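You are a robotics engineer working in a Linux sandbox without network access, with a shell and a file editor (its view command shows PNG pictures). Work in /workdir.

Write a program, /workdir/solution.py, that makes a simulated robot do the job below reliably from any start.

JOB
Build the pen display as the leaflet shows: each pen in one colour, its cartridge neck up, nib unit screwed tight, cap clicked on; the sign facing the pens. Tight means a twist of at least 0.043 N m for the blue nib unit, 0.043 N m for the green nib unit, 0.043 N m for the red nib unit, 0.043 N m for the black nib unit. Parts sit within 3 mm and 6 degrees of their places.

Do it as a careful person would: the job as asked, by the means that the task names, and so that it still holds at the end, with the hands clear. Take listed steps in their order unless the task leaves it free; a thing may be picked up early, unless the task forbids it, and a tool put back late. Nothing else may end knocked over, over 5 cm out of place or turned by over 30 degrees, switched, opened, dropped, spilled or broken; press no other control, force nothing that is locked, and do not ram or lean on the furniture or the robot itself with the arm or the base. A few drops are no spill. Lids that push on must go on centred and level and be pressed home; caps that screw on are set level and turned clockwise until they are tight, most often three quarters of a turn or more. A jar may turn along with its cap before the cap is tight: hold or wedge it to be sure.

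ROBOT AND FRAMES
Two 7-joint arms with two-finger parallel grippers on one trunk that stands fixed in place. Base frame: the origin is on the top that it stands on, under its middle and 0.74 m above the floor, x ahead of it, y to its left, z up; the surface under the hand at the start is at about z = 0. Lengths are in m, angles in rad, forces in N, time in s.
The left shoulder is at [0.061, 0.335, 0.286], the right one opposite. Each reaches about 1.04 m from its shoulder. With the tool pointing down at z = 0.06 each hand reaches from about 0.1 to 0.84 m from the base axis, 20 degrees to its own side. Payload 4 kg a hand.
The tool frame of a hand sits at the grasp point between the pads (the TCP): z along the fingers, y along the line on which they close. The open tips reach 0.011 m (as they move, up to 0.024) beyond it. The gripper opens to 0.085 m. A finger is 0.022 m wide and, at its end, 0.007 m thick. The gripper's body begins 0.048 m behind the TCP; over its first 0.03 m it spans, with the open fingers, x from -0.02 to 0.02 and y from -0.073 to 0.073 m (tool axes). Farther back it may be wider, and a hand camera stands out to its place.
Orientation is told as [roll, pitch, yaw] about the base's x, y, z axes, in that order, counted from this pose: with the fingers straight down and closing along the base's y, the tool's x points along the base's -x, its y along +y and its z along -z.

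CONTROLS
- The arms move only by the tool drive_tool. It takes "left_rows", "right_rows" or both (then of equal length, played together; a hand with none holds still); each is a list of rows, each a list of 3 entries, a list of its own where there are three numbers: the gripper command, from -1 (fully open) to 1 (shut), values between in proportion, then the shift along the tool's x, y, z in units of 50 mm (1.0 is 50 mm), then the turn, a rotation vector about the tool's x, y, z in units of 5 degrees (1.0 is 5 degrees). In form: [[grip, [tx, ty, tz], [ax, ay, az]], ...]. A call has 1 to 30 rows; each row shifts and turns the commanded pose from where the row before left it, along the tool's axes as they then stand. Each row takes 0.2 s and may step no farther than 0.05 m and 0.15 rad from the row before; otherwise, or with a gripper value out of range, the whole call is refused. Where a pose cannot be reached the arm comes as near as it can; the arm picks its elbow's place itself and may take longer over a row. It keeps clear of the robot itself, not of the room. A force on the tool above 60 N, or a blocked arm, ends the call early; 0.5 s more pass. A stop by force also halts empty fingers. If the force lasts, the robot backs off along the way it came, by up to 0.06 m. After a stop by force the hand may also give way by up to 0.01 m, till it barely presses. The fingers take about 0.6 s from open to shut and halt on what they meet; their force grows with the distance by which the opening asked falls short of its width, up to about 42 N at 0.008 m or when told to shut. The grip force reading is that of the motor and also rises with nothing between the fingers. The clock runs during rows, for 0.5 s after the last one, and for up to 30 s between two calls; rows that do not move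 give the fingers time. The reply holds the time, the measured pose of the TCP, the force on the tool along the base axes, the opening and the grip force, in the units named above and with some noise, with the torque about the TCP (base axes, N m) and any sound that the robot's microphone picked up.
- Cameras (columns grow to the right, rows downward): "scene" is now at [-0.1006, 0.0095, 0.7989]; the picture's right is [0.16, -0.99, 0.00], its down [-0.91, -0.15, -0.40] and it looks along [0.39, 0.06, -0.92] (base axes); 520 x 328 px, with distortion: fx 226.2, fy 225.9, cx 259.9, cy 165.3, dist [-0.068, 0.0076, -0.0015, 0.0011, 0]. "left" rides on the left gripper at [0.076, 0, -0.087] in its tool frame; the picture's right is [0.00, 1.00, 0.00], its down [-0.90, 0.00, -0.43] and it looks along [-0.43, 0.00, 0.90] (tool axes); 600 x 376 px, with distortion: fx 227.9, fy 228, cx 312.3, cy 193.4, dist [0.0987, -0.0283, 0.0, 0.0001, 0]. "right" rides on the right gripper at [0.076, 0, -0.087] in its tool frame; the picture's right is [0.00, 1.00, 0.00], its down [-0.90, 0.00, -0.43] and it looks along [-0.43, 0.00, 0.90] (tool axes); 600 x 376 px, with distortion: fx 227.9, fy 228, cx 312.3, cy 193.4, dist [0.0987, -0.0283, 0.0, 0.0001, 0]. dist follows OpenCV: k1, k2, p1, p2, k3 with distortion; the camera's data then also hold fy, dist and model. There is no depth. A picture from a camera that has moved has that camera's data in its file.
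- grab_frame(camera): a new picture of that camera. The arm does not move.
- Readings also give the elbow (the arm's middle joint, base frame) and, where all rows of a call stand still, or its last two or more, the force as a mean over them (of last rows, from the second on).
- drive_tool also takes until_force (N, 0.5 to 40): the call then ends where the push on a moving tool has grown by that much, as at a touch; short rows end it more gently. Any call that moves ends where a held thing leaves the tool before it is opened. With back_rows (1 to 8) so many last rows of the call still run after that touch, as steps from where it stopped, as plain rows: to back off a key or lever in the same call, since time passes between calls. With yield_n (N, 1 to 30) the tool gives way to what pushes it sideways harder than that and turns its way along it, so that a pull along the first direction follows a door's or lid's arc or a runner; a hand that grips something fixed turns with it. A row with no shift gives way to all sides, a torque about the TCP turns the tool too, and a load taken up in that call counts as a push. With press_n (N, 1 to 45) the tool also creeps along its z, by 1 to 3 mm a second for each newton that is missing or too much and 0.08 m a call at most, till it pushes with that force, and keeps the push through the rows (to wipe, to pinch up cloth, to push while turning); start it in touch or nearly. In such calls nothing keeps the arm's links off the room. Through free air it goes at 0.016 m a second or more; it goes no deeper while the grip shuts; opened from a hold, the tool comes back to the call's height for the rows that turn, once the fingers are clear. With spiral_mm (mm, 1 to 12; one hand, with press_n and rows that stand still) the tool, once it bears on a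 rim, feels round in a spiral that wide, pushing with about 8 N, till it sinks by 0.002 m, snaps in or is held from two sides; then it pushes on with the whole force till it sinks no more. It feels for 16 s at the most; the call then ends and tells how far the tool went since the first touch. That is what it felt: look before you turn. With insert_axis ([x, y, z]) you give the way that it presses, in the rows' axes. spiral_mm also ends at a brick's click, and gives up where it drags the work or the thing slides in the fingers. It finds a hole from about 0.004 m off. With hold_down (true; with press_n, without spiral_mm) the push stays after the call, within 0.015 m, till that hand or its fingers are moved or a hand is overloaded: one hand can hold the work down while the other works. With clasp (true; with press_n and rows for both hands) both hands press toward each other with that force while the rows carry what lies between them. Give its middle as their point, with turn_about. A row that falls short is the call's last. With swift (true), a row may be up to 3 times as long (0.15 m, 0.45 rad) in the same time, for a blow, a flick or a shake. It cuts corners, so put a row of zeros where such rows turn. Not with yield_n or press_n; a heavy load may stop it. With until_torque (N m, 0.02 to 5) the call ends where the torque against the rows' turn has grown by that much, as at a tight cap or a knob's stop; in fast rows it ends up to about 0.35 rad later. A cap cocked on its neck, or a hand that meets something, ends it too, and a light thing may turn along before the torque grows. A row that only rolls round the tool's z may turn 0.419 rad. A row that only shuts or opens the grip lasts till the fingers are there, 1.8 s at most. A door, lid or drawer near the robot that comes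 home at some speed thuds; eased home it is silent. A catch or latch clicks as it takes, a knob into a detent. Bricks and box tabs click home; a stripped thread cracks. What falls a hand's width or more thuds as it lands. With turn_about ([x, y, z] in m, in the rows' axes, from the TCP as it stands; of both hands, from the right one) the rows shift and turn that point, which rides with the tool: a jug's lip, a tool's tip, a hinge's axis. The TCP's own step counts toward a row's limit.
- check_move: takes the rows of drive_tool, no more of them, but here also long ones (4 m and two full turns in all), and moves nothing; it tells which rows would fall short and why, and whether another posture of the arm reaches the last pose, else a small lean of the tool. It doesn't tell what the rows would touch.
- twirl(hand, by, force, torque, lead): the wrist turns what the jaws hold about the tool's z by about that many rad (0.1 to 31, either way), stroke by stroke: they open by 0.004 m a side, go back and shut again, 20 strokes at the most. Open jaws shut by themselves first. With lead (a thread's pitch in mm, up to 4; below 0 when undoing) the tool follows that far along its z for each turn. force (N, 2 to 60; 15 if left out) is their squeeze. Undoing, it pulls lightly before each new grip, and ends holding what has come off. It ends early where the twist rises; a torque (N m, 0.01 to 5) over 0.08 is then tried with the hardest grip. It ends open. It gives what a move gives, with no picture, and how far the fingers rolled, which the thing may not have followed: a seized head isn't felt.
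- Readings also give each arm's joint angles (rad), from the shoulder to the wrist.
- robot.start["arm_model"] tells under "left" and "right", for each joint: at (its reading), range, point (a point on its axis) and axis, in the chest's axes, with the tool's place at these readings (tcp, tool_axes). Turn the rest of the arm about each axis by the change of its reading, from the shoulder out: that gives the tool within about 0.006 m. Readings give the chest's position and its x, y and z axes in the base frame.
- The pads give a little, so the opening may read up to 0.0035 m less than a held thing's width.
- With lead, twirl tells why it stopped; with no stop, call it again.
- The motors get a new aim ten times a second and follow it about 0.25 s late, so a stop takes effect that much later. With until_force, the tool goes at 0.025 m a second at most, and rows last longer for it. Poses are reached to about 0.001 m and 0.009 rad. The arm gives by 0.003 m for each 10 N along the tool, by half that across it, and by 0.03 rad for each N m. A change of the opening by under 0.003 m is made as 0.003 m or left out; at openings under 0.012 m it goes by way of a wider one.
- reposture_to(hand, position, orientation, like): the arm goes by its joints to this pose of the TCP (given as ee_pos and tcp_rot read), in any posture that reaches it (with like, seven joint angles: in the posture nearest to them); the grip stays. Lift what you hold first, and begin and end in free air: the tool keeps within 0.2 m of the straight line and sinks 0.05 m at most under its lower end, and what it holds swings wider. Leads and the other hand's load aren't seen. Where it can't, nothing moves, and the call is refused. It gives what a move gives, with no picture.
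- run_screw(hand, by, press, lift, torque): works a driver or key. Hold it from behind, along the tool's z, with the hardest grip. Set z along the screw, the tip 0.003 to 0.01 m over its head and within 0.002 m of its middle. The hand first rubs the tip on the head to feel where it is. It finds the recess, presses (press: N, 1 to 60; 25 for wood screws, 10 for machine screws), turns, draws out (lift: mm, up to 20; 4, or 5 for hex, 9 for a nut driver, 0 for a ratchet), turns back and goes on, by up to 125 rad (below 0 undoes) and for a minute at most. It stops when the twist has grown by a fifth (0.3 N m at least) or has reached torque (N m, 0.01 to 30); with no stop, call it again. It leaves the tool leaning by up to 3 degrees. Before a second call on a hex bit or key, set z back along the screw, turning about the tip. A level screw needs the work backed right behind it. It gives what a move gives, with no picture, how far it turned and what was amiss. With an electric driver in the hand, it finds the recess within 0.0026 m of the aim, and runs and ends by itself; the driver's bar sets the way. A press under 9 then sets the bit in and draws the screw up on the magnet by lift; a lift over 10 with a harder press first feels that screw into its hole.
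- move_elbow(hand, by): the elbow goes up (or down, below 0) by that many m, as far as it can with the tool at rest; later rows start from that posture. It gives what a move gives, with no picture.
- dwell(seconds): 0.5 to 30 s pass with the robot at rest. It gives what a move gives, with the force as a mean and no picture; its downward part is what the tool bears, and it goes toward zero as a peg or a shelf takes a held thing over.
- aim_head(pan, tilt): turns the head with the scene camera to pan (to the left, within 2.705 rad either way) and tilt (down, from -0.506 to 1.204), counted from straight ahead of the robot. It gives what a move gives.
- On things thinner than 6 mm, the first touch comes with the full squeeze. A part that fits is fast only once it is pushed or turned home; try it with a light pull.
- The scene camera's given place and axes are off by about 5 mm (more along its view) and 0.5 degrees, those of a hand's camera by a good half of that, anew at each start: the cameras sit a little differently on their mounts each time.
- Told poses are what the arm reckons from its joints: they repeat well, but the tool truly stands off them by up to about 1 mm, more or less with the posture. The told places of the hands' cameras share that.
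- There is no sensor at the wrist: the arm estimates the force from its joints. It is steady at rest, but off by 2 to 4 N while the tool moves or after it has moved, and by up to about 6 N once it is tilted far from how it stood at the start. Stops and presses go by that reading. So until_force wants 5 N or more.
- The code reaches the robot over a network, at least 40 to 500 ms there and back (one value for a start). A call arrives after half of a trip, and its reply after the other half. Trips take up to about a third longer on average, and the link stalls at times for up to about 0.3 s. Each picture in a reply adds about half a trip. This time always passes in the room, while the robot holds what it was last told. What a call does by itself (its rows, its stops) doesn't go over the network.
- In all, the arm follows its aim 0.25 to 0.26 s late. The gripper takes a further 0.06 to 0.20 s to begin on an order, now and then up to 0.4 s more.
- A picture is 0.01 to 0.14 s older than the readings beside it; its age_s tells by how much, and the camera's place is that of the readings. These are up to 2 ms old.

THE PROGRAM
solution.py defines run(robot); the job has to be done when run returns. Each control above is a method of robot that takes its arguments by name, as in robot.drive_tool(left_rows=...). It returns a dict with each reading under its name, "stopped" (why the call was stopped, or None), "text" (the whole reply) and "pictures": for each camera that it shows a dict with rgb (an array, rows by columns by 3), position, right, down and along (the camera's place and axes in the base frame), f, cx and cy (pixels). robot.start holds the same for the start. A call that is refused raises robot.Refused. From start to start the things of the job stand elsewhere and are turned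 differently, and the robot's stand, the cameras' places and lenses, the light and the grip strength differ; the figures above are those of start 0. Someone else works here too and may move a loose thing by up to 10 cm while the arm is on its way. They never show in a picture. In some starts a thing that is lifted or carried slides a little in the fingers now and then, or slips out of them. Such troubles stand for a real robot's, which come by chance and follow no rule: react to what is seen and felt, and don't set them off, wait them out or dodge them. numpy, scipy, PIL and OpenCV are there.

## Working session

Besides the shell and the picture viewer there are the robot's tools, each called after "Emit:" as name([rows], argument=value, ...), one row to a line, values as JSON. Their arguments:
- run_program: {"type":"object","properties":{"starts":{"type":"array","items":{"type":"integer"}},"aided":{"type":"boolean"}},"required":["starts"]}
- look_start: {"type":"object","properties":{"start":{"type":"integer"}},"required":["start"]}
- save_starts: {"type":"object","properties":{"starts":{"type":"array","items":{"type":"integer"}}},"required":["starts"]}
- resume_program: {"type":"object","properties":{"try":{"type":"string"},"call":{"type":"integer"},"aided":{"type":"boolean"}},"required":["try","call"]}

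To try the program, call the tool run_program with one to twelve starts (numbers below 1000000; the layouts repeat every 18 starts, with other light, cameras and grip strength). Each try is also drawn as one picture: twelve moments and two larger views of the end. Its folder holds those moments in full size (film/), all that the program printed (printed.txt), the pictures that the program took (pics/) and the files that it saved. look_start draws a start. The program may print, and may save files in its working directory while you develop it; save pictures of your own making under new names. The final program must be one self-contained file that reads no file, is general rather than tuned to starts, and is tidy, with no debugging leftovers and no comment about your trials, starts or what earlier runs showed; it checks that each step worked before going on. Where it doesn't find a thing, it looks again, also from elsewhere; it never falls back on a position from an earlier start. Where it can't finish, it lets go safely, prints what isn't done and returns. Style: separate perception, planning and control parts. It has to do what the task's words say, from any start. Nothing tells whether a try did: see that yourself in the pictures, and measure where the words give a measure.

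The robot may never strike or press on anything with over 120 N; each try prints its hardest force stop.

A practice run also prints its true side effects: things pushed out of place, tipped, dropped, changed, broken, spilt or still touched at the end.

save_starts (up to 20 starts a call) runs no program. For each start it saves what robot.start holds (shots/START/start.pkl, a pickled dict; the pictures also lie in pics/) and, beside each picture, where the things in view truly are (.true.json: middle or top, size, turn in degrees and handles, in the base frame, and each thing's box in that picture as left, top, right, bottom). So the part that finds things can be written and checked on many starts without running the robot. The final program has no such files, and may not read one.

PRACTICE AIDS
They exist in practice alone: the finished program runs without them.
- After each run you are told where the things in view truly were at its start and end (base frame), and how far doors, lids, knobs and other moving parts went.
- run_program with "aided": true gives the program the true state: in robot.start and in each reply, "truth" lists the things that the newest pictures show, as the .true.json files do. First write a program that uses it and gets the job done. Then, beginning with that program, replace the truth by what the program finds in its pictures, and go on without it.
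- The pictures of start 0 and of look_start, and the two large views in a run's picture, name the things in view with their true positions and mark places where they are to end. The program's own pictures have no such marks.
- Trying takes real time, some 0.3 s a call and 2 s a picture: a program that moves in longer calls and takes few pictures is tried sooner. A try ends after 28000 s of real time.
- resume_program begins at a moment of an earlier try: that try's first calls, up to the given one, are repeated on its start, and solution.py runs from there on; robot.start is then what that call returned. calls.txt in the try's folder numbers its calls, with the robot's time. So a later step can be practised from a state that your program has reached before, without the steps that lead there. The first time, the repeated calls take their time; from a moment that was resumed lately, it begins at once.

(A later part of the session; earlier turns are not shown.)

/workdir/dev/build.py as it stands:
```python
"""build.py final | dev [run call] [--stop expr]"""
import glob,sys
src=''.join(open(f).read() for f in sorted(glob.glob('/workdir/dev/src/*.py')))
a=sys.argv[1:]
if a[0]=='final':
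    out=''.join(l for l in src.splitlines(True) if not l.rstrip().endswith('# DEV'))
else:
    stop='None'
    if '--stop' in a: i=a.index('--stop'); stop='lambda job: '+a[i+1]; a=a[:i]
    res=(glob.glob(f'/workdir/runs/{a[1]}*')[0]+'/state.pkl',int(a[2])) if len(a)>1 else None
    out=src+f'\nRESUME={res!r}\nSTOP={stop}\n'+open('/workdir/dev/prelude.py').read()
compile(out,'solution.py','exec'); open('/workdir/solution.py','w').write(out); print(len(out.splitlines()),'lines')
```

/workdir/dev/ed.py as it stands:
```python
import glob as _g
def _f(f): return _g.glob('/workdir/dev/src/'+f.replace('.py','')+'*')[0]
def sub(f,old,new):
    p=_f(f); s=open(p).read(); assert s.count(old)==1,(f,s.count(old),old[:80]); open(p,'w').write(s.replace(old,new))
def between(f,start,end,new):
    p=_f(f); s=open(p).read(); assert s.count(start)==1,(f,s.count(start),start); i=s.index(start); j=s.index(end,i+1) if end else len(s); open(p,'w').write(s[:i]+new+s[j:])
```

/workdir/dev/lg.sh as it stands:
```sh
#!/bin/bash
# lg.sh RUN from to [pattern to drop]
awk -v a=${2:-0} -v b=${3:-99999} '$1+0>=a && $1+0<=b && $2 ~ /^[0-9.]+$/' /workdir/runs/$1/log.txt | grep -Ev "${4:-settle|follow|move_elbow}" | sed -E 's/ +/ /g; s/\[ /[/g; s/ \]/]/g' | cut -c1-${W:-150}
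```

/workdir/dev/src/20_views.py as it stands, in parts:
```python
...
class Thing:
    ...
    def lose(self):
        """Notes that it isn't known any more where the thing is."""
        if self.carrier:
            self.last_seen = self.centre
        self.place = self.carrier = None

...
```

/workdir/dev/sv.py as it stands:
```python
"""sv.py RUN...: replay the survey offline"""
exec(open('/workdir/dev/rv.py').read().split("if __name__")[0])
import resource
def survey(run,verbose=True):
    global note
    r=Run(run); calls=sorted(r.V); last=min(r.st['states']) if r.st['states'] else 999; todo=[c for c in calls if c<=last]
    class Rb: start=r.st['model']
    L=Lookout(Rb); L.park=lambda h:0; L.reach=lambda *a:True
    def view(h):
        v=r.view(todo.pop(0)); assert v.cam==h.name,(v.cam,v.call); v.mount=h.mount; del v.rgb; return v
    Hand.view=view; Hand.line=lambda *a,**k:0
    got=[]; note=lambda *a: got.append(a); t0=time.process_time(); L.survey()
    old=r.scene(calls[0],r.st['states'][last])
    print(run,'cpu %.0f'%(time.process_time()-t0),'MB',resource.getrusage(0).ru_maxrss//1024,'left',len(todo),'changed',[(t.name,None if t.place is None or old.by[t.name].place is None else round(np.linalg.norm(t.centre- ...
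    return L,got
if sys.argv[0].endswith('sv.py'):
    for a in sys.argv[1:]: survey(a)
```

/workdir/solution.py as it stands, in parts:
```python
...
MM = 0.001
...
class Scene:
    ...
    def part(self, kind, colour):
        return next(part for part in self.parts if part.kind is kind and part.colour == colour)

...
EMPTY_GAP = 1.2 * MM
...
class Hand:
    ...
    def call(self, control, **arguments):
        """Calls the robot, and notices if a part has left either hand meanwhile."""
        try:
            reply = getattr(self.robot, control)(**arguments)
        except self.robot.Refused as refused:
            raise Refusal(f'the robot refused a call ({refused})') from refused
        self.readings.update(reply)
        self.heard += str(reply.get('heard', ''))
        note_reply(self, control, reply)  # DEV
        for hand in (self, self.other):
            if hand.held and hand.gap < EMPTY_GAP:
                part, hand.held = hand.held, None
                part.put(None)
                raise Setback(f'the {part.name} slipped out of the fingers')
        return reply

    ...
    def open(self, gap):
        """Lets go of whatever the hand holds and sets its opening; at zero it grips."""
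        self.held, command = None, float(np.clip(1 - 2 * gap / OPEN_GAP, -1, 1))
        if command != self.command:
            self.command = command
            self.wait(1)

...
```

```bash
cd /workdir; W=230 dev/lg.sh 024_start118 462 545 "settle|move_elbow|check"; grep -h -c "slipped out" runs/02[014]_*/log.txt | tr '\n' ' '; grep -H "slipped out" runs/02[014]_*/log.txt | awk '{print $1,$2,$7,$8}' | sed 's/runs.//; s/.log.txt//' | tr '\n' ';'
```

```text
 464 737.0 shut 6.60 6.80 [-0.12 -0.08 0.21]
 465 739.6 == blue cartridge 2
 471 747.8 inspect blue cartridge 0.82 d[2.1 -0.08 1.61] r[0.03 0.53 0.02] at [333.12 25.95 283.79] tilt 45
 473 751.9 ! left drive_tool stopped in row 12 (left hand): the held thing left the tool; the commanded pose is now the measured one ['heard: thud']
 473 751.9 PRINT Setback: the blue cartridge slipped out of the fingers.
 473 751.9 == red cartridge 1
 475 753.3 ! right drive_tool stopped in row 1 (left hand): the held thing left the tool; the commanded pose is now the measured one []
 477 758.6 ! right reposture_to []
 477 758.6 PRINT Setback: the right arm did not get where it was sent.
 477 758.6 == red cartridge 2
 481 766.8 ! left reposture_to []
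 484 771.5 ! right reposture_to []
 489 777.4 follow rack 0.99 [-0.27 0.8 0.39]
 489 777.4 confirm red cartridge True at [282.23 254.82 42.84] tilt 0
 491 779.4 take red cartridge left 1.08 4.00 1.00 20.80
 497 788.0 shut 6.60 6.80 [1.48 -0.43 -0.54]
 498 789.8 == red cartridge 3
 504 797.3 inspect red cartridge 0.77 d[1.94 -0.22 1.38] r[0.05 0.04 0.03] at [324.66 24.24 283.12] tilt 46
 508 802.4 inspect2 0.61 d[-0. 1.79 -0.01] r[-0.78 0. 0.16] d[-0.22 0. -0.64] r[-0.03 -0.09 -0.16]
 514 810.4 follow stand 0.96 [-0.37 -0.26 -0.07]
 514 810.4 barrel 0.85 [-0.19 0.07 -0.07]
 514 810.4 hover left [-0.57 -0.09 -0.1]
 514 810.4 own view 0.70 [0.91 2.07] d[-1.94 0.76 0.25] r[-0.68 -0.16 0.03]
 519 821.0 lowered red cartridge [0. 0. 0.] [0.01 -0.58 -0.14]
 521 824.1 == blue cartridge 3
 539 847.9 follow rack 0.94 [0.56 -1.28 0.39]
 539 847.9 found blue cartridge 0.65 at [331.59 15.66 4.24] tilt 91
 539 847.9 == blue cartridge 4
0 1 0 1 0 0 1 0 1 2 0 0 0 0 0 0 0 0 2 0 0 0 0 0 0 0 0 1 0 0 2 0 2 0 0 020_start43: 294 red barrel;020_start46: 700 green nib;020_start49: 216 red barrel;020_start52: 760 blue nib;020_start53: 304 red barrel;020_start53: 693 red barrel;021_start57:1138 2141.9 cap slipped;021_start57:1252 2307.6 ink bottle;024_start113:1549 3048.7 ink bottle;024_start118: 473 blue cartridge;024_start118: 832 green nib;024_start123: 677 black nib;024_start123:1848 3284.1 ink bottle;
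```

```bash
cd /workdir; export OMP_NUM_THREADS=1 OPENBLAS_NUM_THREADS=1; cat > /tmp/e1.py <<'E'
exec(open('/workdir/dev/ed.py').read())
sub('50_control','''            if hand.held and hand.gap < EMPTY_GAP:
                part, hand.held = hand.held, None
                part.lose()
''','''            if (part := hand.held) and hand.gap < EMPTY_GAP:
                part.lose()
                hand.open(12 * MM)
''')
E
python /tmp/e1.py; python dev/build.py final; awk 'length>120' solution.py; python -m pyflakes solution.py 2>&1 | head; python dev/sv.py 024_start110 024_start123 2>&1 | tail; python dev/build.py dev
```

```text
2630 lines
python3.13: No module named pyflakes
Traceback (most recent call last):
  File "/workdir/dev/sv.py", line 17, in <module>
    for a in sys.argv[1:]: survey(a)
                           ~~~~~~^^^
  File "/workdir/dev/sv.py", line 12, in survey
    got=[]; note=lambda *a: got.append(a); t0=time.process_time(); L.survey()
                                                                   ~~~~~~~~^^
TypeError: Lookout.survey() missing 1 required positional argument: 'aside'
2737 lines
```

```bash
cd /workdir; export OMP_NUM_THREADS=1 OPENBLAS_NUM_THREADS=1; sed -i 's/L.survey()/L.survey(0)/' dev/sv.py; python dev/sv.py 024_start110 024_start123 2>&1 | tail -4; cp -r dev/src dev/src_025
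```

```text
024_start110 cpu 50 MB 291 left 0 changed [('red cartridge', np.float64(99.7)), ('black cartridge', np.float64(99.9))]
024_start123 cpu 57 MB 309 left 0 changed []
```

Emit:
run_program(starts=[110,123,109,125,130,133,134,137,138,140,142,144])

```text
start 110: the program ran to its end; ended at 2314 s after 1423 calls; force stops 0; side effects: none; picture: runs/025_start110/film.png
truly, at the start (base frame, m): pen stand middle [0.224, -0.131, 0.015], turned 14.0 degrees; blue pen barrel middle [0.285, 0.105, 0.049], turned -90.0 degrees; green pen barrel middle [0.285, 0.205, 0.049], turned -90.0 degrees; red pen barrel middle [0.285, 0.055, 0.049], turned -90.0 degrees; black pen barrel middle [0.285, 0.155, 0.049], turned -90.0 degrees; purple ink bottle middle [0.346, -0.435, 0.041], turned -80.0 degrees; orange ink bottle middle [0.338, -0.35, 0.041], turned -90.0 degrees; pen sign middle [0.343, 0.13, 0.061], turned -90.0 degrees; blue nib unit middle [0.359, -0.525, 0.006], turned -111.0 degrees; blue pen cap middle [0.285, -0.375, 0.036], turned 90.0 degrees; green nib unit middle [0.374, -0.284, 0.006], turned -65.0 degrees; green pen cap middle [0.306, -0.307, 0.021], turned 62.0 degrees; red pen cap middle [0.227, -0.345, 0.021], turned 44.0 degrees; black pen cap middle [0.242, -0.49, 0.021], turned 84.0 degrees; pen leaflet middle [0.564, -0.143, 0.133], turned -90.0 degrees; peg board middle [0.285, -0.4, 0.012], turned -90.0 degrees
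truly, at the end (base frame, m): pen stand middle [0.224, -0.131, 0.015], turned 14.0 degrees; blue pen barrel middle [0.161, -0.177, 0.051], turned -109.0 degrees; green pen barrel middle [0.208, -0.166, 0.051], turned -109.0 degrees; red pen barrel middle [0.255, -0.155, 0.051], turned -109.0 degrees; black pen barrel middle [0.301, -0.143, 0.051], turned -109.0 degrees; purple ink bottle middle [0.136, -0.125, 0.037], turned 84.0 degrees; orange ink bottle middle [0.3, -0.086, 0.037], turned 107.0 degrees; pen sign middle [0.217, -0.097, 0.063], turned 14.0 degrees; blue nib unit middle [0.161, -0.177, 0.112], turned -11.0 degrees; blue pen cap middle [0.161, -0.177, 0.124], turned 105.0 degrees; green nib unit middle [0.208, -0.166, 0.112], turned -28.0 degrees; green pen cap middle [0.208, -0.166, 0.124], turned -41.0 degrees; red nib unit middle [0.255, -0.155, 0.112], turned 143.0 degrees; red pen cap middle [0.255, -0.155, 0.124], turned -32.0 degrees; black nib unit middle [0.301, -0.143, 0.112], turned 82.0 degrees; black pen cap middle [0.301, -0.143, 0.124], turned -62.0 degrees
The display is built.

start 123: the program ran to its end; ended at 2706 s after 1622 calls; force stops 0; side effects: none; picture: runs/025_start123/film.png
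truly, at the start (base frame, m): pen stand middle [0.25, -0.044, 0.015], turned 8.0 degrees; blue pen barrel middle [0.285, 0.205, 0.049], turned -90.0 degrees; blue ink cartridge middle [0.233, 0.255, 0.043], turned -90.0 degrees; green pen barrel middle [0.285, 0.305, 0.049], turned -90.0 degrees; red pen barrel middle [0.285, 0.155, 0.049], turned -90.0 degrees; red ink cartridge middle [0.233, 0.305, 0.043], turned -90.0 degrees; black pen barrel middle [0.285, 0.255, 0.049], turned -90.0 degrees; black ink cartridge middle [0.233, 0.205, 0.043], turned -90.0 degrees; purple ink bottle middle [0.331, -0.308, 0.041], turned 21.0 degrees; orange ink bottle middle [0.409, -0.215, 0.016], turned 92.0 degrees; pen sign middle [0.343, 0.23, 0.061], turned -90.0 degrees; blue nib unit middle [0.321, -0.4, 0.018], turned -50.0 degrees; blue pen cap middle [0.258, -0.343, 0.021], turned -12.0 degrees; green nib unit middle [0.182, -0.32, 0.006], turned -178.0 degrees; green pen cap middle [0.265, -0.177, 0.009], turned 83.0 degrees; red nib unit middle [0.226, -0.303, 0.018], turned 158.0 degrees
truly, at the end (base frame, m): pen stand middle [0.25, -0.044, 0.015], turned 8.0 degrees; blue pen barrel middle [0.183, -0.084, 0.051], turned -115.0 degrees; green pen barrel middle [0.231, -0.077, 0.051], turned -54.0 degrees; red pen barrel middle [0.278, -0.07, 0.051], turned -114.0 degrees; black pen barrel middle [0.326, -0.063, 0.051], turned -114.0 degrees; purple ink bottle middle [0.161, -0.029, 0.037], turned -118.0 degrees; orange ink bottle middle [0.33, -0.004, 0.037], turned -119.0 degrees; pen sign middle [0.245, -0.009, 0.063], turned 8.0 degrees; blue nib unit middle [0.183, -0.084, 0.112], turned -75.0 degrees; blue pen cap middle [0.183, -0.084, 0.124],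 turned -51.0 degrees; green nib unit middle [0.231, -0.077, 0.112], turned -34.0 degrees; green pen cap middle [0.231, -0.077, 0.124], turned -7.0 degrees; red nib unit middle [0.278, -0.07, 0.112], turned -33.0 degrees; red pen cap middle [0.278, -0.07, 0.124], turned -71.0 degrees; black nib unit middle [0.326, -0.063, 0.112], turned 20.0 degrees; black pen cap middle [0.326, -0.063, 0.124], turned -66.0 degrees
The display is built.

start 109: the program ran to its end; ended at 4061 s after 2665 calls; force stops 0; side effects: none; picture: runs/025_start109/film.png
truly, at the start (base frame, m): pen stand middle [0.198, 0.124, 0.015], turned 5.0 degrees; blue pen barrel middle [0.235, 0.305, 0.049], turned -90.0 degrees; blue ink cartridge middle [0.183, 0.355, 0.043], turned -90.0 degrees; green pen barrel middle [0.235, 0.405, 0.049], turned -90.0 degrees; red pen barrel middle [0.235, 0.255, 0.049], turned -90.0 degrees; red ink cartridge middle [0.183, 0.405, 0.043], turned -90.0 degrees; black pen barrel middle [0.235, 0.355, 0.049], turned -90.0 degrees; black ink cartridge middle [0.183, 0.305, 0.043], turned -90.0 degrees; purple ink bottle middle [0.307, -0.211, 0.041], turned -153.0 degrees; orange ink bottle middle [0.357, -0.099, 0.016], turned 90.0 degrees; pen sign middle [0.293, 0.33, 0.061], turned -90.0 degrees; blue nib unit middle [0.317, -0.301, 0.018], turned 29.0 degrees; blue pen cap middle [0.191, -0.112, 0.021], turned 42.0 degrees; green nib unit middle [0.181, -0.258, 0.018], turned -128.0 degrees; green pen cap middle [0.159, -0.17, 0.021], turned 130.0 degrees; red nib unit middle [0.271, -0.063, 0.006], turned -127.0 degrees
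truly, at the end (base frame, m): pen stand middle [0.198, 0.124, 0.015], turned 5.0 degrees; blue pen barrel middle [0.129, 0.088, 0.051], turned -116.0 degrees; green pen barrel middle [0.177, 0.092, 0.051], turned 122.0 degrees; red pen barrel middle [0.225, 0.096, 0.051], turned -59.0 degrees; black pen barrel middle [0.273, 0.1, 0.051], turned -57.0 degrees; purple ink bottle middle [0.111, 0.145, 0.037], turned -151.0 degrees; orange ink bottle middle [0.28, 0.158, 0.037], turned -124.0 degrees; pen sign middle [0.339, 0.0, 0.055], turned 0.0 degrees; blue pen cap middle [0.129, 0.088, 0.124], turned -68.0 degrees; green pen cap middle [0.177, 0.092, 0.124], turned -57.0 degrees; red nib unit middle [0.225, 0.096, 0.112], turned 84.0 degrees; red pen cap middle [0.225, 0.096, 0.124], turned -5.0 degrees; black nib unit middle [0.273, 0.1, 0.112], turned -38.0 degrees; black pen cap middle [0.273, 0.1, 0.124], turned -65.0 degrees; green plug middle [0.23, -0.727, 0.006], turned 0.0 degrees; green plug middle [0.282, -0.735, 0.006], turned 0.0 degrees
Not done: teal sign.

start 125: the program ran to its end; ended at 2474 s after 1425 calls; force stops 0; side effects: none; picture: runs/025_start125/film.png
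truly, at the start (base frame, m): pen stand middle [0.303, -0.137, 0.015], turned -36.0 degrees; blue pen barrel middle [0.335, 0.105, 0.049], turned -90.0 degrees; blue ink cartridge middle [0.283, 0.155, 0.043], turned -90.0 degrees; green pen barrel middle [0.335, 0.205, 0.049], turned -90.0 degrees; green ink cartridge middle [0.283, 0.055, 0.043], turned -90.0 degrees; red pen barrel middle [0.335, 0.055, 0.049], turned -90.0 degrees; red ink cartridge middle [0.283, 0.205, 0.043], turned -90.0 degrees; black pen barrel middle [0.335, 0.155, 0.049], turned -90.0 degrees; black ink cartridge middle [0.283, 0.105, 0.043], turned -90.0 degrees; purple ink bottle middle [0.388, -0.45, 0.041], turned -90.0 degrees; orange ink bottle middle [0.388, -0.35, 0.041], turned -90.0 degrees; pen sign middle [0.393, 0.13, 0.061], turned -90.0 degrees; blue nib unit middle [0.368, -0.501, 0.018], turned 169.0 degrees; blue pen cap middle [0.404, -0.308, 0.021], turned -125.0 degrees; green nib unit middle [0.262, -0.318, 0.018], turned 48.0 degrees; green pen cap middle [0.296, -0.538, 0.009], turned 88.0 degrees
truly, at the end (base frame, m): pen stand middle [0.303, -0.137, 0.015], turned -36.0 degrees; blue pen barrel middle [0.227, -0.119, 0.051], turned -39.0 degrees; green pen barrel middle [0.266, -0.147, 0.051], turned 20.0 degrees; red pen barrel middle [0.305, -0.176, 0.051], turned -38.0 degrees; black pen barrel middle [0.343, -0.204, 0.051], turned -159.0 degrees; purple ink bottle middle [0.251, -0.065, 0.037], turned -156.0 degrees; orange ink bottle middle [0.387, -0.166, 0.037], turned -157.0 degrees; pen sign middle [0.326, -0.108, 0.063], turned -36.0 degrees; blue nib unit middle [0.227, -0.119, 0.112], turned -17.0 degrees; blue pen cap middle [0.227, -0.119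, 0.124], turned 99.0 degrees; green nib unit middle [0.266, -0.147, 0.112], turned 100.0 degrees; green pen cap middle [0.266, -0.147, 0.124], turned -94.0 degrees; red nib unit middle [0.305, -0.176, 0.112], turned -22.0 degrees; red pen cap middle [0.305, -0.176, 0.124], turned -43.0 degrees; black nib unit middle [0.343, -0.204, 0.112], turned -38.0 degrees; black pen cap middle [0.343, -0.204, 0.124], turned 127.0 degrees
The display is built.

start 130: the program ran to its end; ended at 2744 s after 1434 calls; force stops 0; side effects: none; picture: runs/025_start130/film.png
truly, at the start (base frame, m): pen stand middle [0.264, -0.15, 0.015], turned -161.0 degrees; blue pen barrel middle [0.342, 0.047, 0.049], turned -92.0 degrees; green pen barrel middle [0.346, 0.147, 0.049], turned -92.0 degrees; red pen barrel middle [0.341, -0.003, 0.049], turned -92.0 degrees; black pen barrel middle [0.344, 0.097, 0.049], turned -92.0 degrees; purple ink bottle middle [0.206, -0.365, 0.016], turned -92.0 degrees; orange ink bottle middle [0.459, -0.356, 0.028], turned -26.0 degrees; pen sign middle [0.401, 0.07, 0.061], turned -92.0 degrees; blue nib unit middle [0.233, -0.462, 0.006], turned -149.0 degrees; blue pen cap middle [0.363, -0.314, 0.009], turned 96.0 degrees; green nib unit middle [0.412, -0.413, 0.018], turned 19.0 degrees; green pen cap middle [0.265, -0.505, 0.021], turned 4.0 degrees; red nib unit middle [0.399, -0.575, 0.006], turned -88.0 degrees; red pen cap middle [0.277, -0.549, 0.021], turned 91.0 degrees; black nib unit middle [0.355, -0.582, 0.006], turned -26.0 degrees; black pen cap middle [0.335, -0.475, 0.036], turned 90.0 degrees
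truly, at the end (base frame, m): pen stand middle [0.264, -0.15, 0.015], turned -161.0 degrees; blue pen barrel middle [0.323, -0.098, 0.051], turned -104.0 degrees; green pen barrel middle [0.277, -0.113, 0.051], turned -105.0 degrees; red pen barrel middle [0.232, -0.129, 0.051], turned 138.0 degrees; black pen barrel middle [0.186, -0.144, 0.051], turned -104.0 degrees; purple ink bottle middle [0.352, -0.149, 0.037], turned -164.0 degrees; orange ink bottle middle [0.191, -0.203, 0.037], turned 128.0 degrees; pen sign middle [0.276, -0.182, 0.063], turned -162.0 degrees; blue nib unit middle [0.323, -0.098, 0.112], turned -36.0 degrees; blue pen cap middle [0.323, -0.098, 0.124], turned 93.0 degrees; green nib unit middle [0.277, -0.113, 0.112], turned -67.0 degrees; green pen cap middle [0.277, -0.113, 0.124], turned 4.0 degrees; red nib unit middle [0.232, -0.129, 0.112], turned 7.0 degrees; red pen cap middle [0.232, -0.129, 0.124], turned -24.0 degrees; black nib unit middle [0.186, -0.144, 0.112], turned -155.0 degrees; black pen cap middle [0.186, -0.144, 0.124], turned 109.0 degrees
The display is built.

start 133: the program ran to its end; ended at 2444 s after 1399 calls; force stops 0; side effects: none; picture: runs/025_start133/film.png
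truly, at the start (base frame, m): pen stand middle [0.337, -0.125, 0.015], turned 149.0 degrees; blue pen barrel middle [0.335, 0.105, 0.049], turned -90.0 degrees; blue ink cartridge middle [0.283, 0.155, 0.043], turned -90.0 degrees; green pen barrel middle [0.335, 0.205, 0.049], turned -90.0 degrees; green ink cartridge middle [0.283, 0.055, 0.043], turned -90.0 degrees; red pen barrel middle [0.335, 0.055, 0.049], turned -90.0 degrees; red ink cartridge middle [0.283, 0.205, 0.043], turned -90.0 degrees; black pen barrel middle [0.335, 0.155, 0.049], turned -90.0 degrees; black ink cartridge middle [0.283, 0.105, 0.043], turned -90.0 degrees; purple ink bottle middle [0.388, -0.45, 0.041], turned -90.0 degrees; orange ink bottle middle [0.383, -0.503, 0.041], turned -154.0 degrees; pen sign middle [0.393, 0.13, 0.061], turned -90.0 degrees; blue nib unit middle [0.399, -0.311, 0.018], turned 34.0 degrees; blue pen cap middle [0.384, -0.346, 0.021], turned -3.0 degrees; green nib unit middle [0.396, -0.399, 0.018], turned -18.0 degrees; green pen cap middle [0.225, -0.45, 0.009], turned -178.0 degrees
truly, at the end (base frame, m): pen stand middle [0.337, -0.125, 0.015], turned 149.0 degrees; blue pen barrel middle [0.414, -0.136, 0.051], turned -32.0 degrees; green pen barrel middle [0.373, -0.111, 0.051], turned -154.0 degrees; red pen barrel middle [0.332, -0.087, 0.051], turned -94.0 degrees; black pen barrel middle [0.29, -0.062, 0.051], turned -154.0 degrees; purple ink bottle middle [0.396, -0.191, 0.037], turned -61.0 degrees; orange ink bottle middle [0.25, -0.104, 0.037], turned -64.0 degrees; pen sign middle [0.32, -0.154, 0.063], turned 149.0 degrees; blue nib unit middle [0.414, -0.136, 0.112], turned -24.0 degrees; blue pen cap middle [0.414, -0.136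, 0.124], turned -96.0 degrees; green nib unit middle [0.373, -0.111, 0.112], turned -58.0 degrees; green pen cap middle [0.373, -0.111, 0.124], turned 163.0 degrees; red nib unit middle [0.332, -0.087, 0.112], turned -31.0 degrees; red pen cap middle [0.332, -0.087, 0.124], turned 74.0 degrees; black nib unit middle [0.29, -0.062, 0.112], turned -55.0 degrees; black pen cap middle [0.29, -0.062, 0.124], turned -80.0 degrees
The display is built.

start 134: the program ran to its end; ended at 2519 s after 1522 calls; force stops 0; side effects: none; picture: runs/025_start134/film.png
truly, at the start (base frame, m): pen stand middle [0.319, -0.027, 0.015], turned 25.0 degrees; blue pen barrel middle [0.335, 0.205, 0.049], turned -90.0 degrees; blue ink cartridge middle [0.283, 0.255, 0.043], turned -90.0 degrees; green pen barrel middle [0.335, 0.305, 0.049], turned -90.0 degrees; green ink cartridge middle [0.283, 0.155, 0.043], turned -90.0 degrees; red pen barrel middle [0.335, 0.155, 0.049], turned -90.0 degrees; red ink cartridge middle [0.283, 0.305, 0.043], turned -90.0 degrees; black pen barrel middle [0.335, 0.255, 0.049], turned -90.0 degrees; black ink cartridge middle [0.283, 0.205, 0.043], turned -90.0 degrees; purple ink bottle middle [0.405, -0.459, 0.016], turned 1.0 degrees; orange ink bottle middle [0.464, -0.263, 0.016], turned 91.0 degrees; pen sign middle [0.393, 0.23, 0.061], turned -90.0 degrees; blue nib unit middle [0.233, -0.346, 0.006], turned -42.0 degrees; blue pen cap middle [0.303, -0.276, 0.021], turned -23.0 degrees; green nib unit middle [0.338, -0.177, 0.012], turned 138.0 degrees; green pen cap middle [0.384, -0.316, 0.021], turned 87.0 degrees
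truly, at the end (base frame, m): pen stand middle [0.319, -0.027, 0.015], turned 25.0 degrees; blue pen barrel middle [0.266, -0.085, 0.051], turned -39.0 degrees; green pen barrel middle [0.31, -0.065, 0.051], turned -98.0 degrees; red pen barrel middle [0.353, -0.045, 0.051], turned -98.0 degrees; black pen barrel middle [0.397, -0.024, 0.051], turned -98.0 degrees; purple ink bottle middle [0.23, -0.038, 0.037], turned 40.0 degrees; orange ink bottle middle [0.384, 0.032, 0.037], turned -158.0 degrees; pen sign middle [0.305, 0.005, 0.063], turned 25.0 degrees; blue nib unit middle [0.266, -0.085, 0.112], turned 133.0 degrees; blue pen cap middle [0.266, -0.085, 0.124], turned -47.0 degrees; green nib unit middle [0.31, -0.065, 0.112], turned -34.0 degrees; green pen cap middle [0.31, -0.065, 0.124], turned -14.0 degrees; red nib unit middle [0.353, -0.045, 0.112], turned 157.0 degrees; red pen cap middle [0.353, -0.045, 0.124], turned -173.0 degrees; black nib unit middle [0.397, -0.024, 0.112], turned 2.0 degrees; black pen cap middle [0.397, -0.024, 0.124], turned 8.0 degrees
The display is built.

start 137: the program ran to its end; ended at 2632 s after 1469 calls; force stops 0; side effects: none; picture: runs/025_start137/film.png
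truly, at the start (base frame, m): pen stand middle [0.316, -0.116, 0.015], turned 170.0 degrees; blue pen barrel middle [0.335, 0.105, 0.049], turned -90.0 degrees; green pen barrel middle [0.335, 0.205, 0.049], turned -90.0 degrees; red pen barrel middle [0.335, 0.055, 0.049], turned -90.0 degrees; black pen barrel middle [0.335, 0.155, 0.049], turned -90.0 degrees; purple ink bottle middle [0.371, -0.461, 0.041], turned 45.0 degrees; orange ink bottle middle [0.406, -0.389, 0.041], turned -128.0 degrees; pen sign middle [0.393, 0.13, 0.061], turned -90.0 degrees; blue nib unit middle [0.301, -0.357, 0.018], turned -98.0 degrees; blue pen cap middle [0.356, -0.252, 0.009], turned 115.0 degrees; green nib unit middle [0.237, -0.329, 0.006], turned -176.0 degrees; green pen cap middle [0.286, -0.394, 0.021], turned -94.0 degrees; red nib unit middle [0.238, -0.426, 0.006], turned -163.0 degrees; red pen cap middle [0.313, -0.262, 0.009], turned 26.0 degrees; black nib unit middle [0.248, -0.374, 0.014], turned -123.0 degrees; black pen cap middle [0.453, -0.31, 0.009], turned 144.0 degrees
truly, at the end (base frame, m): pen stand middle [0.316, -0.116, 0.015], turned 170.0 degrees; blue pen barrel middle [0.392, -0.099, 0.051], turned 107.0 degrees; green pen barrel middle [0.345, -0.091, 0.051], turned -73.0 degrees; red pen barrel middle [0.298, -0.083, 0.051], turned -73.0 degrees; black pen barrel middle [0.25, -0.074, 0.051], turned 47.0 degrees; purple ink bottle middle [0.395, -0.157, 0.037], turned 66.0 degrees; orange ink bottle middle [0.228, -0.129, 0.037], turned -47.0 degrees; pen sign middle [0.31, -0.153, 0.063], turned 170.0 degrees; blue nib unit middle [0.392, -0.099, 0.112], turned -8.0 degrees; blue pen cap middle [0.392, -0.099, 0.124], turned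 118.0 degrees; green nib unit middle [0.345, -0.091, 0.112], turned 44.0 degrees; green pen cap middle [0.345, -0.091, 0.124], turned -100.0 degrees; red nib unit middle [0.298, -0.083, 0.112], turned 29.0 degrees; red pen cap middle [0.298, -0.083, 0.124], turned 154.0 degrees; black nib unit middle [0.25, -0.074, 0.112], turned 39.0 degrees; black pen cap middle [0.25, -0.074, 0.124], turned 94.0 degrees
The display is built.

start 138: the program ran to its end; ended at 2600 s after 1326 calls; force stops 0; side effects: none; picture: runs/025_start138/film.png
truly, at the start (base frame, m): pen stand middle [0.302, 0.043, 0.015], turned 166.0 degrees; blue pen barrel middle [0.337, 0.295, 0.049], turned -91.0 degrees; green pen barrel middle [0.339, 0.395, 0.049], turned -91.0 degrees; green ink cartridge middle [0.284, 0.246, 0.043], turned -91.0 degrees; red pen barrel middle [0.336, 0.245, 0.049], turned -91.0 degrees; black pen barrel middle [0.338, 0.345, 0.049], turned -91.0 degrees; purple ink bottle middle [0.287, -0.247, 0.041], turned 96.0 degrees; orange ink bottle middle [0.368, -0.169, 0.041], turned -126.0 degrees; pen sign middle [0.396, 0.319, 0.061], turned -91.0 degrees; blue nib unit middle [0.247, -0.185, 0.014], turned -133.0 degrees; blue pen cap middle [0.317, -0.196, 0.021], turned 179.0 degrees; green nib unit middle [0.45, -0.118, 0.006], turned -151.0 degrees; green pen cap middle [0.321, -0.085, 0.017], turned 119.0 degrees; red nib unit middle [0.259, -0.326, 0.006], turned -113.0 degrees; red pen cap middle [0.334, -0.321, 0.015], turned -149.0 degrees; black nib unit middle [0.377, -0.107, 0.018], turned 69.0 degrees
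truly, at the end (base frame, m): pen stand middle [0.302, 0.043, 0.015], turned 166.0 degrees; blue pen barrel middle [0.379, 0.055, 0.051], turned -76.0 degrees; green pen barrel middle [0.332, 0.067, 0.051], turned -77.0 degrees; red pen barrel middle [0.286, 0.078, 0.051], turned -77.0 degrees; black pen barrel middle [0.239, 0.089, 0.051], turned -137.0 degrees; purple ink bottle middle [0.378, -0.003, 0.037], turned 24.0 degrees; orange ink bottle middle [0.213, 0.036, 0.037], turned 131.0 degrees; pen sign middle [0.294, 0.009, 0.063], turned 166.0 degrees; blue nib unit middle [0.379, 0.055, 0.112], turned 62.0 degrees; blue pen cap middle [0.379, 0.055, 0.124], turned -88.0 degrees; green nib unit middle [0.332, 0.067, 0.112], turned -41.0 degrees; green pen cap middle [0.332, 0.067, 0.124], turned -30.0 degrees; red nib unit middle [0.286, 0.078, 0.112], turned 155.0 degrees; red pen cap middle [0.286, 0.078, 0.124], turned 17.0 degrees; black nib unit middle [0.239, 0.089, 0.112], turned -69.0 degrees; black pen cap middle [0.239, 0.089, 0.124], turned -58.0 degrees
The display is built.

start 140: the program ran to its end; ended at 2715 s after 1643 calls; force stops 0; side effects: none; picture: runs/025_start140/film.png
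truly, at the start (base frame, m): pen stand middle [0.335, -0.135, 0.015], turned -90.0 degrees; blue pen barrel middle [0.335, 0.105, 0.049], turned -90.0 degrees; blue ink cartridge middle [0.283, 0.155, 0.043], turned -90.0 degrees; green pen barrel middle [0.335, 0.205, 0.049], turned -90.0 degrees; green ink cartridge middle [0.283, 0.055, 0.043], turned -90.0 degrees; red pen barrel middle [0.335, 0.055, 0.049], turned -90.0 degrees; red ink cartridge middle [0.283, 0.205, 0.043], turned -90.0 degrees; black pen barrel middle [0.335, 0.155, 0.049], turned -90.0 degrees; black ink cartridge middle [0.283, 0.105, 0.043], turned -90.0 degrees; purple ink bottle middle [0.412, -0.444, 0.041], turned -84.0 degrees; orange ink bottle middle [0.471, -0.314, 0.016], turned -87.0 degrees; pen sign middle [0.393, 0.13, 0.061], turned -90.0 degrees; blue nib unit middle [0.348, -0.415, 0.018], turned -19.0 degrees; blue pen cap middle [0.273, -0.385, 0.021], turned 33.0 degrees; green nib unit middle [0.423, -0.36, 0.014], turned 19.0 degrees; green pen cap middle [0.353, -0.522, 0.016], turned -123.0 degrees
truly, at the end (base frame, m): pen stand middle [0.335, -0.135, 0.015], turned -90.0 degrees; blue pen barrel middle [0.305, -0.063, 0.051], turned -93.0 degrees; green pen barrel middle [0.305, -0.111, 0.051], turned -93.0 degrees; red pen barrel middle [0.305, -0.159, 0.051], turned -93.0 degrees; black pen barrel middle [0.305, -0.207, 0.051], turned -92.0 degrees; black ink cartridge middle [0.339, -0.178, 0.034], turned -45.0 degrees; purple ink bottle middle [0.362, -0.05, 0.037], turned -84.0 degrees; orange ink bottle middle [0.363, -0.219, 0.037], turned 117.0 degrees; pen sign middle [0.37, -0.136, 0.063], turned -90.0 degrees; blue nib unit middle [0.305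, -0.063, 0.112], turned -43.0 degrees; blue pen cap middle [0.305, -0.063, 0.124], turned -46.0 degrees; green nib unit middle [0.305, -0.111, 0.112], turned -18.0 degrees; green pen cap middle [0.305, -0.111, 0.124], turned -49.0 degrees; red nib unit middle [0.305, -0.159, 0.112], turned -53.0 degrees; red pen cap middle [0.305, -0.159, 0.124], turned -17.0 degrees; black nib unit middle [0.305, -0.207, 0.112], turned -71.0 degrees
The display is built.

start 142: the program ran to its end; ended at 2552 s after 1354 calls; force stops 0; side effects: none; picture: runs/025_start142/film.png
truly, at the start (base frame, m): pen stand middle [0.391, -0.122, 0.015], turned -101.0 degrees; blue pen barrel middle [0.335, 0.105, 0.049], turned -90.0 degrees; blue ink cartridge middle [0.283, 0.155, 0.043], turned -90.0 degrees; green pen barrel middle [0.335, 0.205, 0.049], turned -90.0 degrees; green ink cartridge middle [0.283, 0.055, 0.043], turned -90.0 degrees; red pen barrel middle [0.335, 0.055, 0.049], turned -90.0 degrees; red ink cartridge middle [0.283, 0.205, 0.043], turned -90.0 degrees; black pen barrel middle [0.335, 0.155, 0.049], turned -90.0 degrees; black ink cartridge middle [0.283, 0.105, 0.043], turned -90.0 degrees; purple ink bottle middle [0.388, -0.45, 0.041], turned -90.0 degrees; orange ink bottle middle [0.455, -0.36, 0.016], turned 90.0 degrees; pen sign middle [0.393, 0.13, 0.061], turned -90.0 degrees; blue nib unit middle [0.259, -0.529, 0.006], turned -64.0 degrees; blue pen cap middle [0.348, -0.31, 0.021], turned -86.0 degrees; green nib unit middle [0.292, -0.358, 0.018], turned 117.0 degrees; green pen cap middle [0.427, -0.31, 0.016], turned -27.0 degrees
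truly, at the end (base frame, m): pen stand middle [0.391, -0.122, 0.015], turned -101.0 degrees; blue pen barrel middle [0.374, -0.046, 0.051], turned -101.0 degrees; green pen barrel middle [0.366, -0.093, 0.051], turned -104.0 degrees; red pen barrel middle [0.357, -0.14, 0.051], turned -104.0 degrees; black pen barrel middle [0.348, -0.187, 0.051], turned -102.0 degrees; purple ink bottle middle [0.433, -0.043, 0.037], turned -100.0 degrees; orange ink bottle middle [0.401, -0.21, 0.037], turned -149.0 degrees; pen sign middle [0.425, -0.128, 0.063], turned -101.0 degrees; blue nib unit middle [0.374, -0.046, 0.112], turned -144.0 degrees; blue pen cap middle [0.374, -0.046, 0.124], turned -56.0 degrees; green nib unit middle [0.366, -0.093, 0.112], turned -22.0 degrees; green pen cap middle [0.366, -0.093, 0.124], turned -26.0 degrees; red nib unit middle [0.357, -0.14, 0.112], turned -8.0 degrees; red pen cap middle [0.357, -0.14, 0.124], turned -113.0 degrees; black nib unit middle [0.348, -0.187, 0.112], turned -20.0 degrees; black pen cap middle [0.348, -0.187, 0.124], turned 127.0 degrees
The display is built.

start 144: the program ran to its end; ended at 2495 s after 1459 calls; force stops 0; side effects: none; picture: runs/025_start144/film.png
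truly, at the start (base frame, m): pen stand middle [0.296, -0.034, 0.015], turned -153.0 degrees; blue pen barrel middle [0.335, 0.205, 0.049], turned -90.0 degrees; green pen barrel middle [0.335, 0.305, 0.049], turned -90.0 degrees; red pen barrel middle [0.335, 0.155, 0.049], turned -90.0 degrees; red ink cartridge middle [0.283, 0.305, 0.043], turned -90.0 degrees; black pen barrel middle [0.335, 0.255, 0.049], turned -90.0 degrees; purple ink bottle middle [0.358, -0.313, 0.041], turned 37.0 degrees; orange ink bottle middle [0.402, -0.251, 0.041], turned -131.0 degrees; pen sign middle [0.393, 0.23, 0.061], turned -90.0 degrees; blue nib unit middle [0.219, -0.221, 0.006], turned -37.0 degrees; blue pen cap middle [0.326, -0.129, 0.009], turned 128.0 degrees; green nib unit middle [0.246, -0.311, 0.014], turned -150.0 degrees; green pen cap middle [0.304, -0.331, 0.021], turned 115.0 degrees; red nib unit middle [0.395, -0.401, 0.018], turned 149.0 degrees; red pen cap middle [0.266, -0.392, 0.021], turned 2.0 degrees; black nib unit middle [0.285, -0.184, 0.006], turned -110.0 degrees
truly, at the end (base frame, m): pen stand middle [0.296, -0.034, 0.015], turned -153.0 degrees; blue pen barrel middle [0.347, 0.025, 0.051], turned -95.0 degrees; green pen barrel middle [0.304, 0.003, 0.051], turned -96.0 degrees; red pen barrel middle [0.261, -0.018, 0.051], turned -96.0 degrees; black pen barrel middle [0.219, -0.04, 0.051], turned -95.0 degrees; purple ink bottle middle [0.384, -0.02, 0.037], turned 95.0 degrees; orange ink bottle middle [0.233, -0.097, 0.037], turned -165.0 degrees; pen sign middle [0.312, -0.066, 0.063], turned -153.0 degrees; blue nib unit middle [0.347, 0.025, 0.112], turned -52.0 degrees; blue pen cap middle [0.347, 0.025, 0.124], turned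 -106.0 degrees; green nib unit middle [0.304, 0.003, 0.112], turned 26.0 degrees; green pen cap middle [0.304, 0.003, 0.124], turned -18.0 degrees; red nib unit middle [0.261, -0.018, 0.112], turned -16.0 degrees; red pen cap middle [0.261, -0.018, 0.124], turned -55.0 degrees; black nib unit middle [0.219, -0.04, 0.112], turned 12.0 degrees; black pen cap middle [0.219, -0.04, 0.124], turned 132.0 degrees
The display is built.
```

```bash
cd /workdir; for s in 110 123 109 125 130 133 134 137 138 140 142 144; do echo "== $s"; dev/sm.sh 025_start$s | cut -c1-1100; done
```

```text
== 110
. |187 red.B Til sp . . |chk . . . . |chk |480 bla.N TiTiillttt |604 red.N T~1.09 iilttt |684 gre.N TTiilttt |790 blu.N T~0.06 iilttt |chk . |941 gre.C T~1.16 iilp |1019 bla.C TTiillp |1127 red.C <1140 called for another approach.> T~0.17 Tiilp |chk |1267 ora.I Til sp . |chk |1364 tea.S Tikl |chk <1423 display is built.>
== 123
. . . |264 gre.B Til sp |chk . . . |429 red.c Tiiil |chk |523 blu.N T(bla.C) Tiilttt |627 bla.N TTiilttt |729 red.N <742 called for another approach.> T~0.54 !767 left drive_tool stopped in row 2 (right hand): the; <768 slipped out of the fingers.> Tiilttt |871 gre.N P886 P928 Tiilttt |chk |1049 bla.C Tiillp |1129 red.C Tiillp |1213 blu.C T~1.36 iilp |1295 gre.C BOARD1308 Tiillp |chk . |1469 ora.I Tiil sp |chk |1552 tea.S Tikkkkkkkl |chk <1622 display is built.>
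== 109
. . . . |chk . . . . |chk . . |664 blu.N TTiilttt |767 bla.N BOARD784 P818 Tiilttt |chk |949 blu.C Tiillp . . . |chk . . |chk |1424 tea.S Ti <1457 the left hand fell short.> <1457 could not be held out.> i <1470 there was no way to the place of the teal sign.> <1510 was not where it had been seen.> <1831 was not found.>* <2665 done: teal sign.>
== 125
|150 red.B Til sp . . . |chk . |358 bla.c T <374 could not be looked at.>* il . . |chk . . |661 bla.N T~1.22 iilttt |742 gre.N <754 called for another approach.> T~1.40 Tiilllllttt |chk |887 red.C Tiillp . . |1132 bla.C R1150 Tiilp |chk . . |chk |1364 tea.S Tikl |chk <1425 display is built.>
== 130
|149 red.B Til sp . . . |chk . . . . |chk . |558 blu.N T~0.12 iilttt |641 bla.N TTiilttt |748 red.N T~1.46 iilttt |chk . . . |1059 gre.C TTiilp |chk |1182 ora.I Ti . . |chk |1364 tea.S Tikkkkkkl |chk <1434 display is built.>
== 133
. . . . |chk . . . . |chk . . |644 gre.N TTiilttt |751 blu.N T~0.00 iiiilttt |chk . |963 red.C T~1.06 iilp |1042 blu.C TTiillp |1151 bla.C T~0.86 iilp |chk . . |chk |1341 tea.S Tikl |chk <1399 display is built.>
== 134
. . . . |chk . . . . |chk . |557 blu.N <569 called for another approach.> Tiiiilllttt |690 red.N TTiilttt |792 bla.N P810 P848 Tiilttt |chk . . . . |chk . . |chk |1461 tea.S Tikkkl |chk <1522 display is built.>
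== 137
|156 gre.B Til sp . . . |chk . . . . |chk |502 bla.N T~0.59 Tiilttt |611 red.N BOARD624 Tiilttt |730 gre.N <742 called for another approach.> Tiillttt |828 blu.N T~0.41 iillttt |chk . |1005 blu.C T <1050 the fingers did not close on the blue cap.> Tiilp |1129 red.C Tiillp |1218 gre.C Tiillp |chk . . |chk |1411 tea.S Tikl |chk <1469 display is built.>
== 138
. . . . |chk . . . . |chk |468 red.c p . . . . |chk . . . . |chk . . |chk |1273 tea.S Tikl |chk <1326 display is built.>
== 140
. . . . |chk . . |391 bla.c Tillllllllllll |460 red.c Tiiil |chk . |626 blu.N Tiiilttt |722 gre.N Tiillllttt |813 bla.N P831 Tiil !926 left twirl the jaws are shut, and hold nothing []; t <927 did not come tight.> Tiilttt |chk . . |1197 blu.C T !1219 right drive_tool stopped in row 5 (right hand): th; <1220 slipped out of the fingers.> . |1321 blu.C P1335 Tiilp |chk . . |chk |1570 tea.S Tikkkkkkkl |chk <1643 display is built.>
== 142
. . . . |chk . . . . |chk . . |637 red.N T~0.71 iilttt |717 blu.N T~0.21 iilttt |chk . . |971 red.C TTiillp |1082 bla.C T~0.62 iilp |chk . . |chk |1299 tea.S Tikl |chk <1354 display is built.>
== 144
. |191 bla.B Tiil sp |245 blu.B Til sp . |chk . . |403 blu.c Tilll . |chk . . . |737 bla.N R752 T(blu.C) Tiilttt |chk . . |1042 bla.C TTiilp |1148 red.C TTiilp |chk . |1312 pur.I T !1329 right drive_tool stopped in row 4 (right hand): th; <1330 slipped out of the fingers.> Til |chk |1401 tea.S Tikl |chk <1459 display is built.>
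```

```bash
cd /workdir; grep -E "black cartridge" runs/025_start140/log.txt | sed -E 's/ +/ /g' | cut -c1-150
```

```text
 122 184.0 found black cartridge 0.63 at [282.84 104.98 42.49] tilt 0
 391 581.6 == black cartridge 1
 396 586.1 confirm black cartridge True at [281.63 104.39 42.02] tilt 1
 397 586.1 take black cartridge left 0.00 4.00 0.00 20.80
 404 596.9 == black cartridge 2
 410 604.8 inspect black cartridge 0.82 d[ 1.65 -0.15 -0.9 ] r[ 0.04 -0.05 -0. ] at [332.22 25.73 286.09] tilt 45
 425 623.0 lowered black cartridge [0. 0. 0.] [ 0.71 -0.53 60.33]
 428 626.6 lowered black cartridge [1.2 0. 0. ] [ 1.61 0.17 60.23]
 431 630.1 lowered black cartridge [-1.2 0. 0. ] [-1.19 -0.43 60.33]
 434 633.4 lowered black cartridge [0. 1.2 0. ] [ 0.21 1.37 60.23]
 437 636.9 lowered black cartridge [-0. -1.2 0. ] [-0.09 -2.03 60.03]
 440 640.4 lowered black cartridge [1.34 1.34 0. ] [ 1.41 1.07 59.83]
 443 643.9 lowered black cartridge [-1.34 -1.34 0. ] [-1.69 -1.13 60.03]
 446 647.2 lowered black cartridge [-1.34 1.34 0. ] [-0.99 1.57 60.43]
 449 650.4 lowered black cartridge [ 1.34 -1.34 0. ] [ 1.11 -1.73 60.13]
 452 654.5 lowered black cartridge [2.8 0. 0. ] [ 3.11 -0.43 51.03]
 455 658.0 lowered black cartridge [-2.8 0. 0. ] [-1.39 0.07 51.93]
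 458 664.9 lowered black cartridge [0. 2.8 0. ] [0.71 3.47 6.93]
 546 787.6 seated black cartridge 0.34 [4.01 6.7 1.36] 5.20
```

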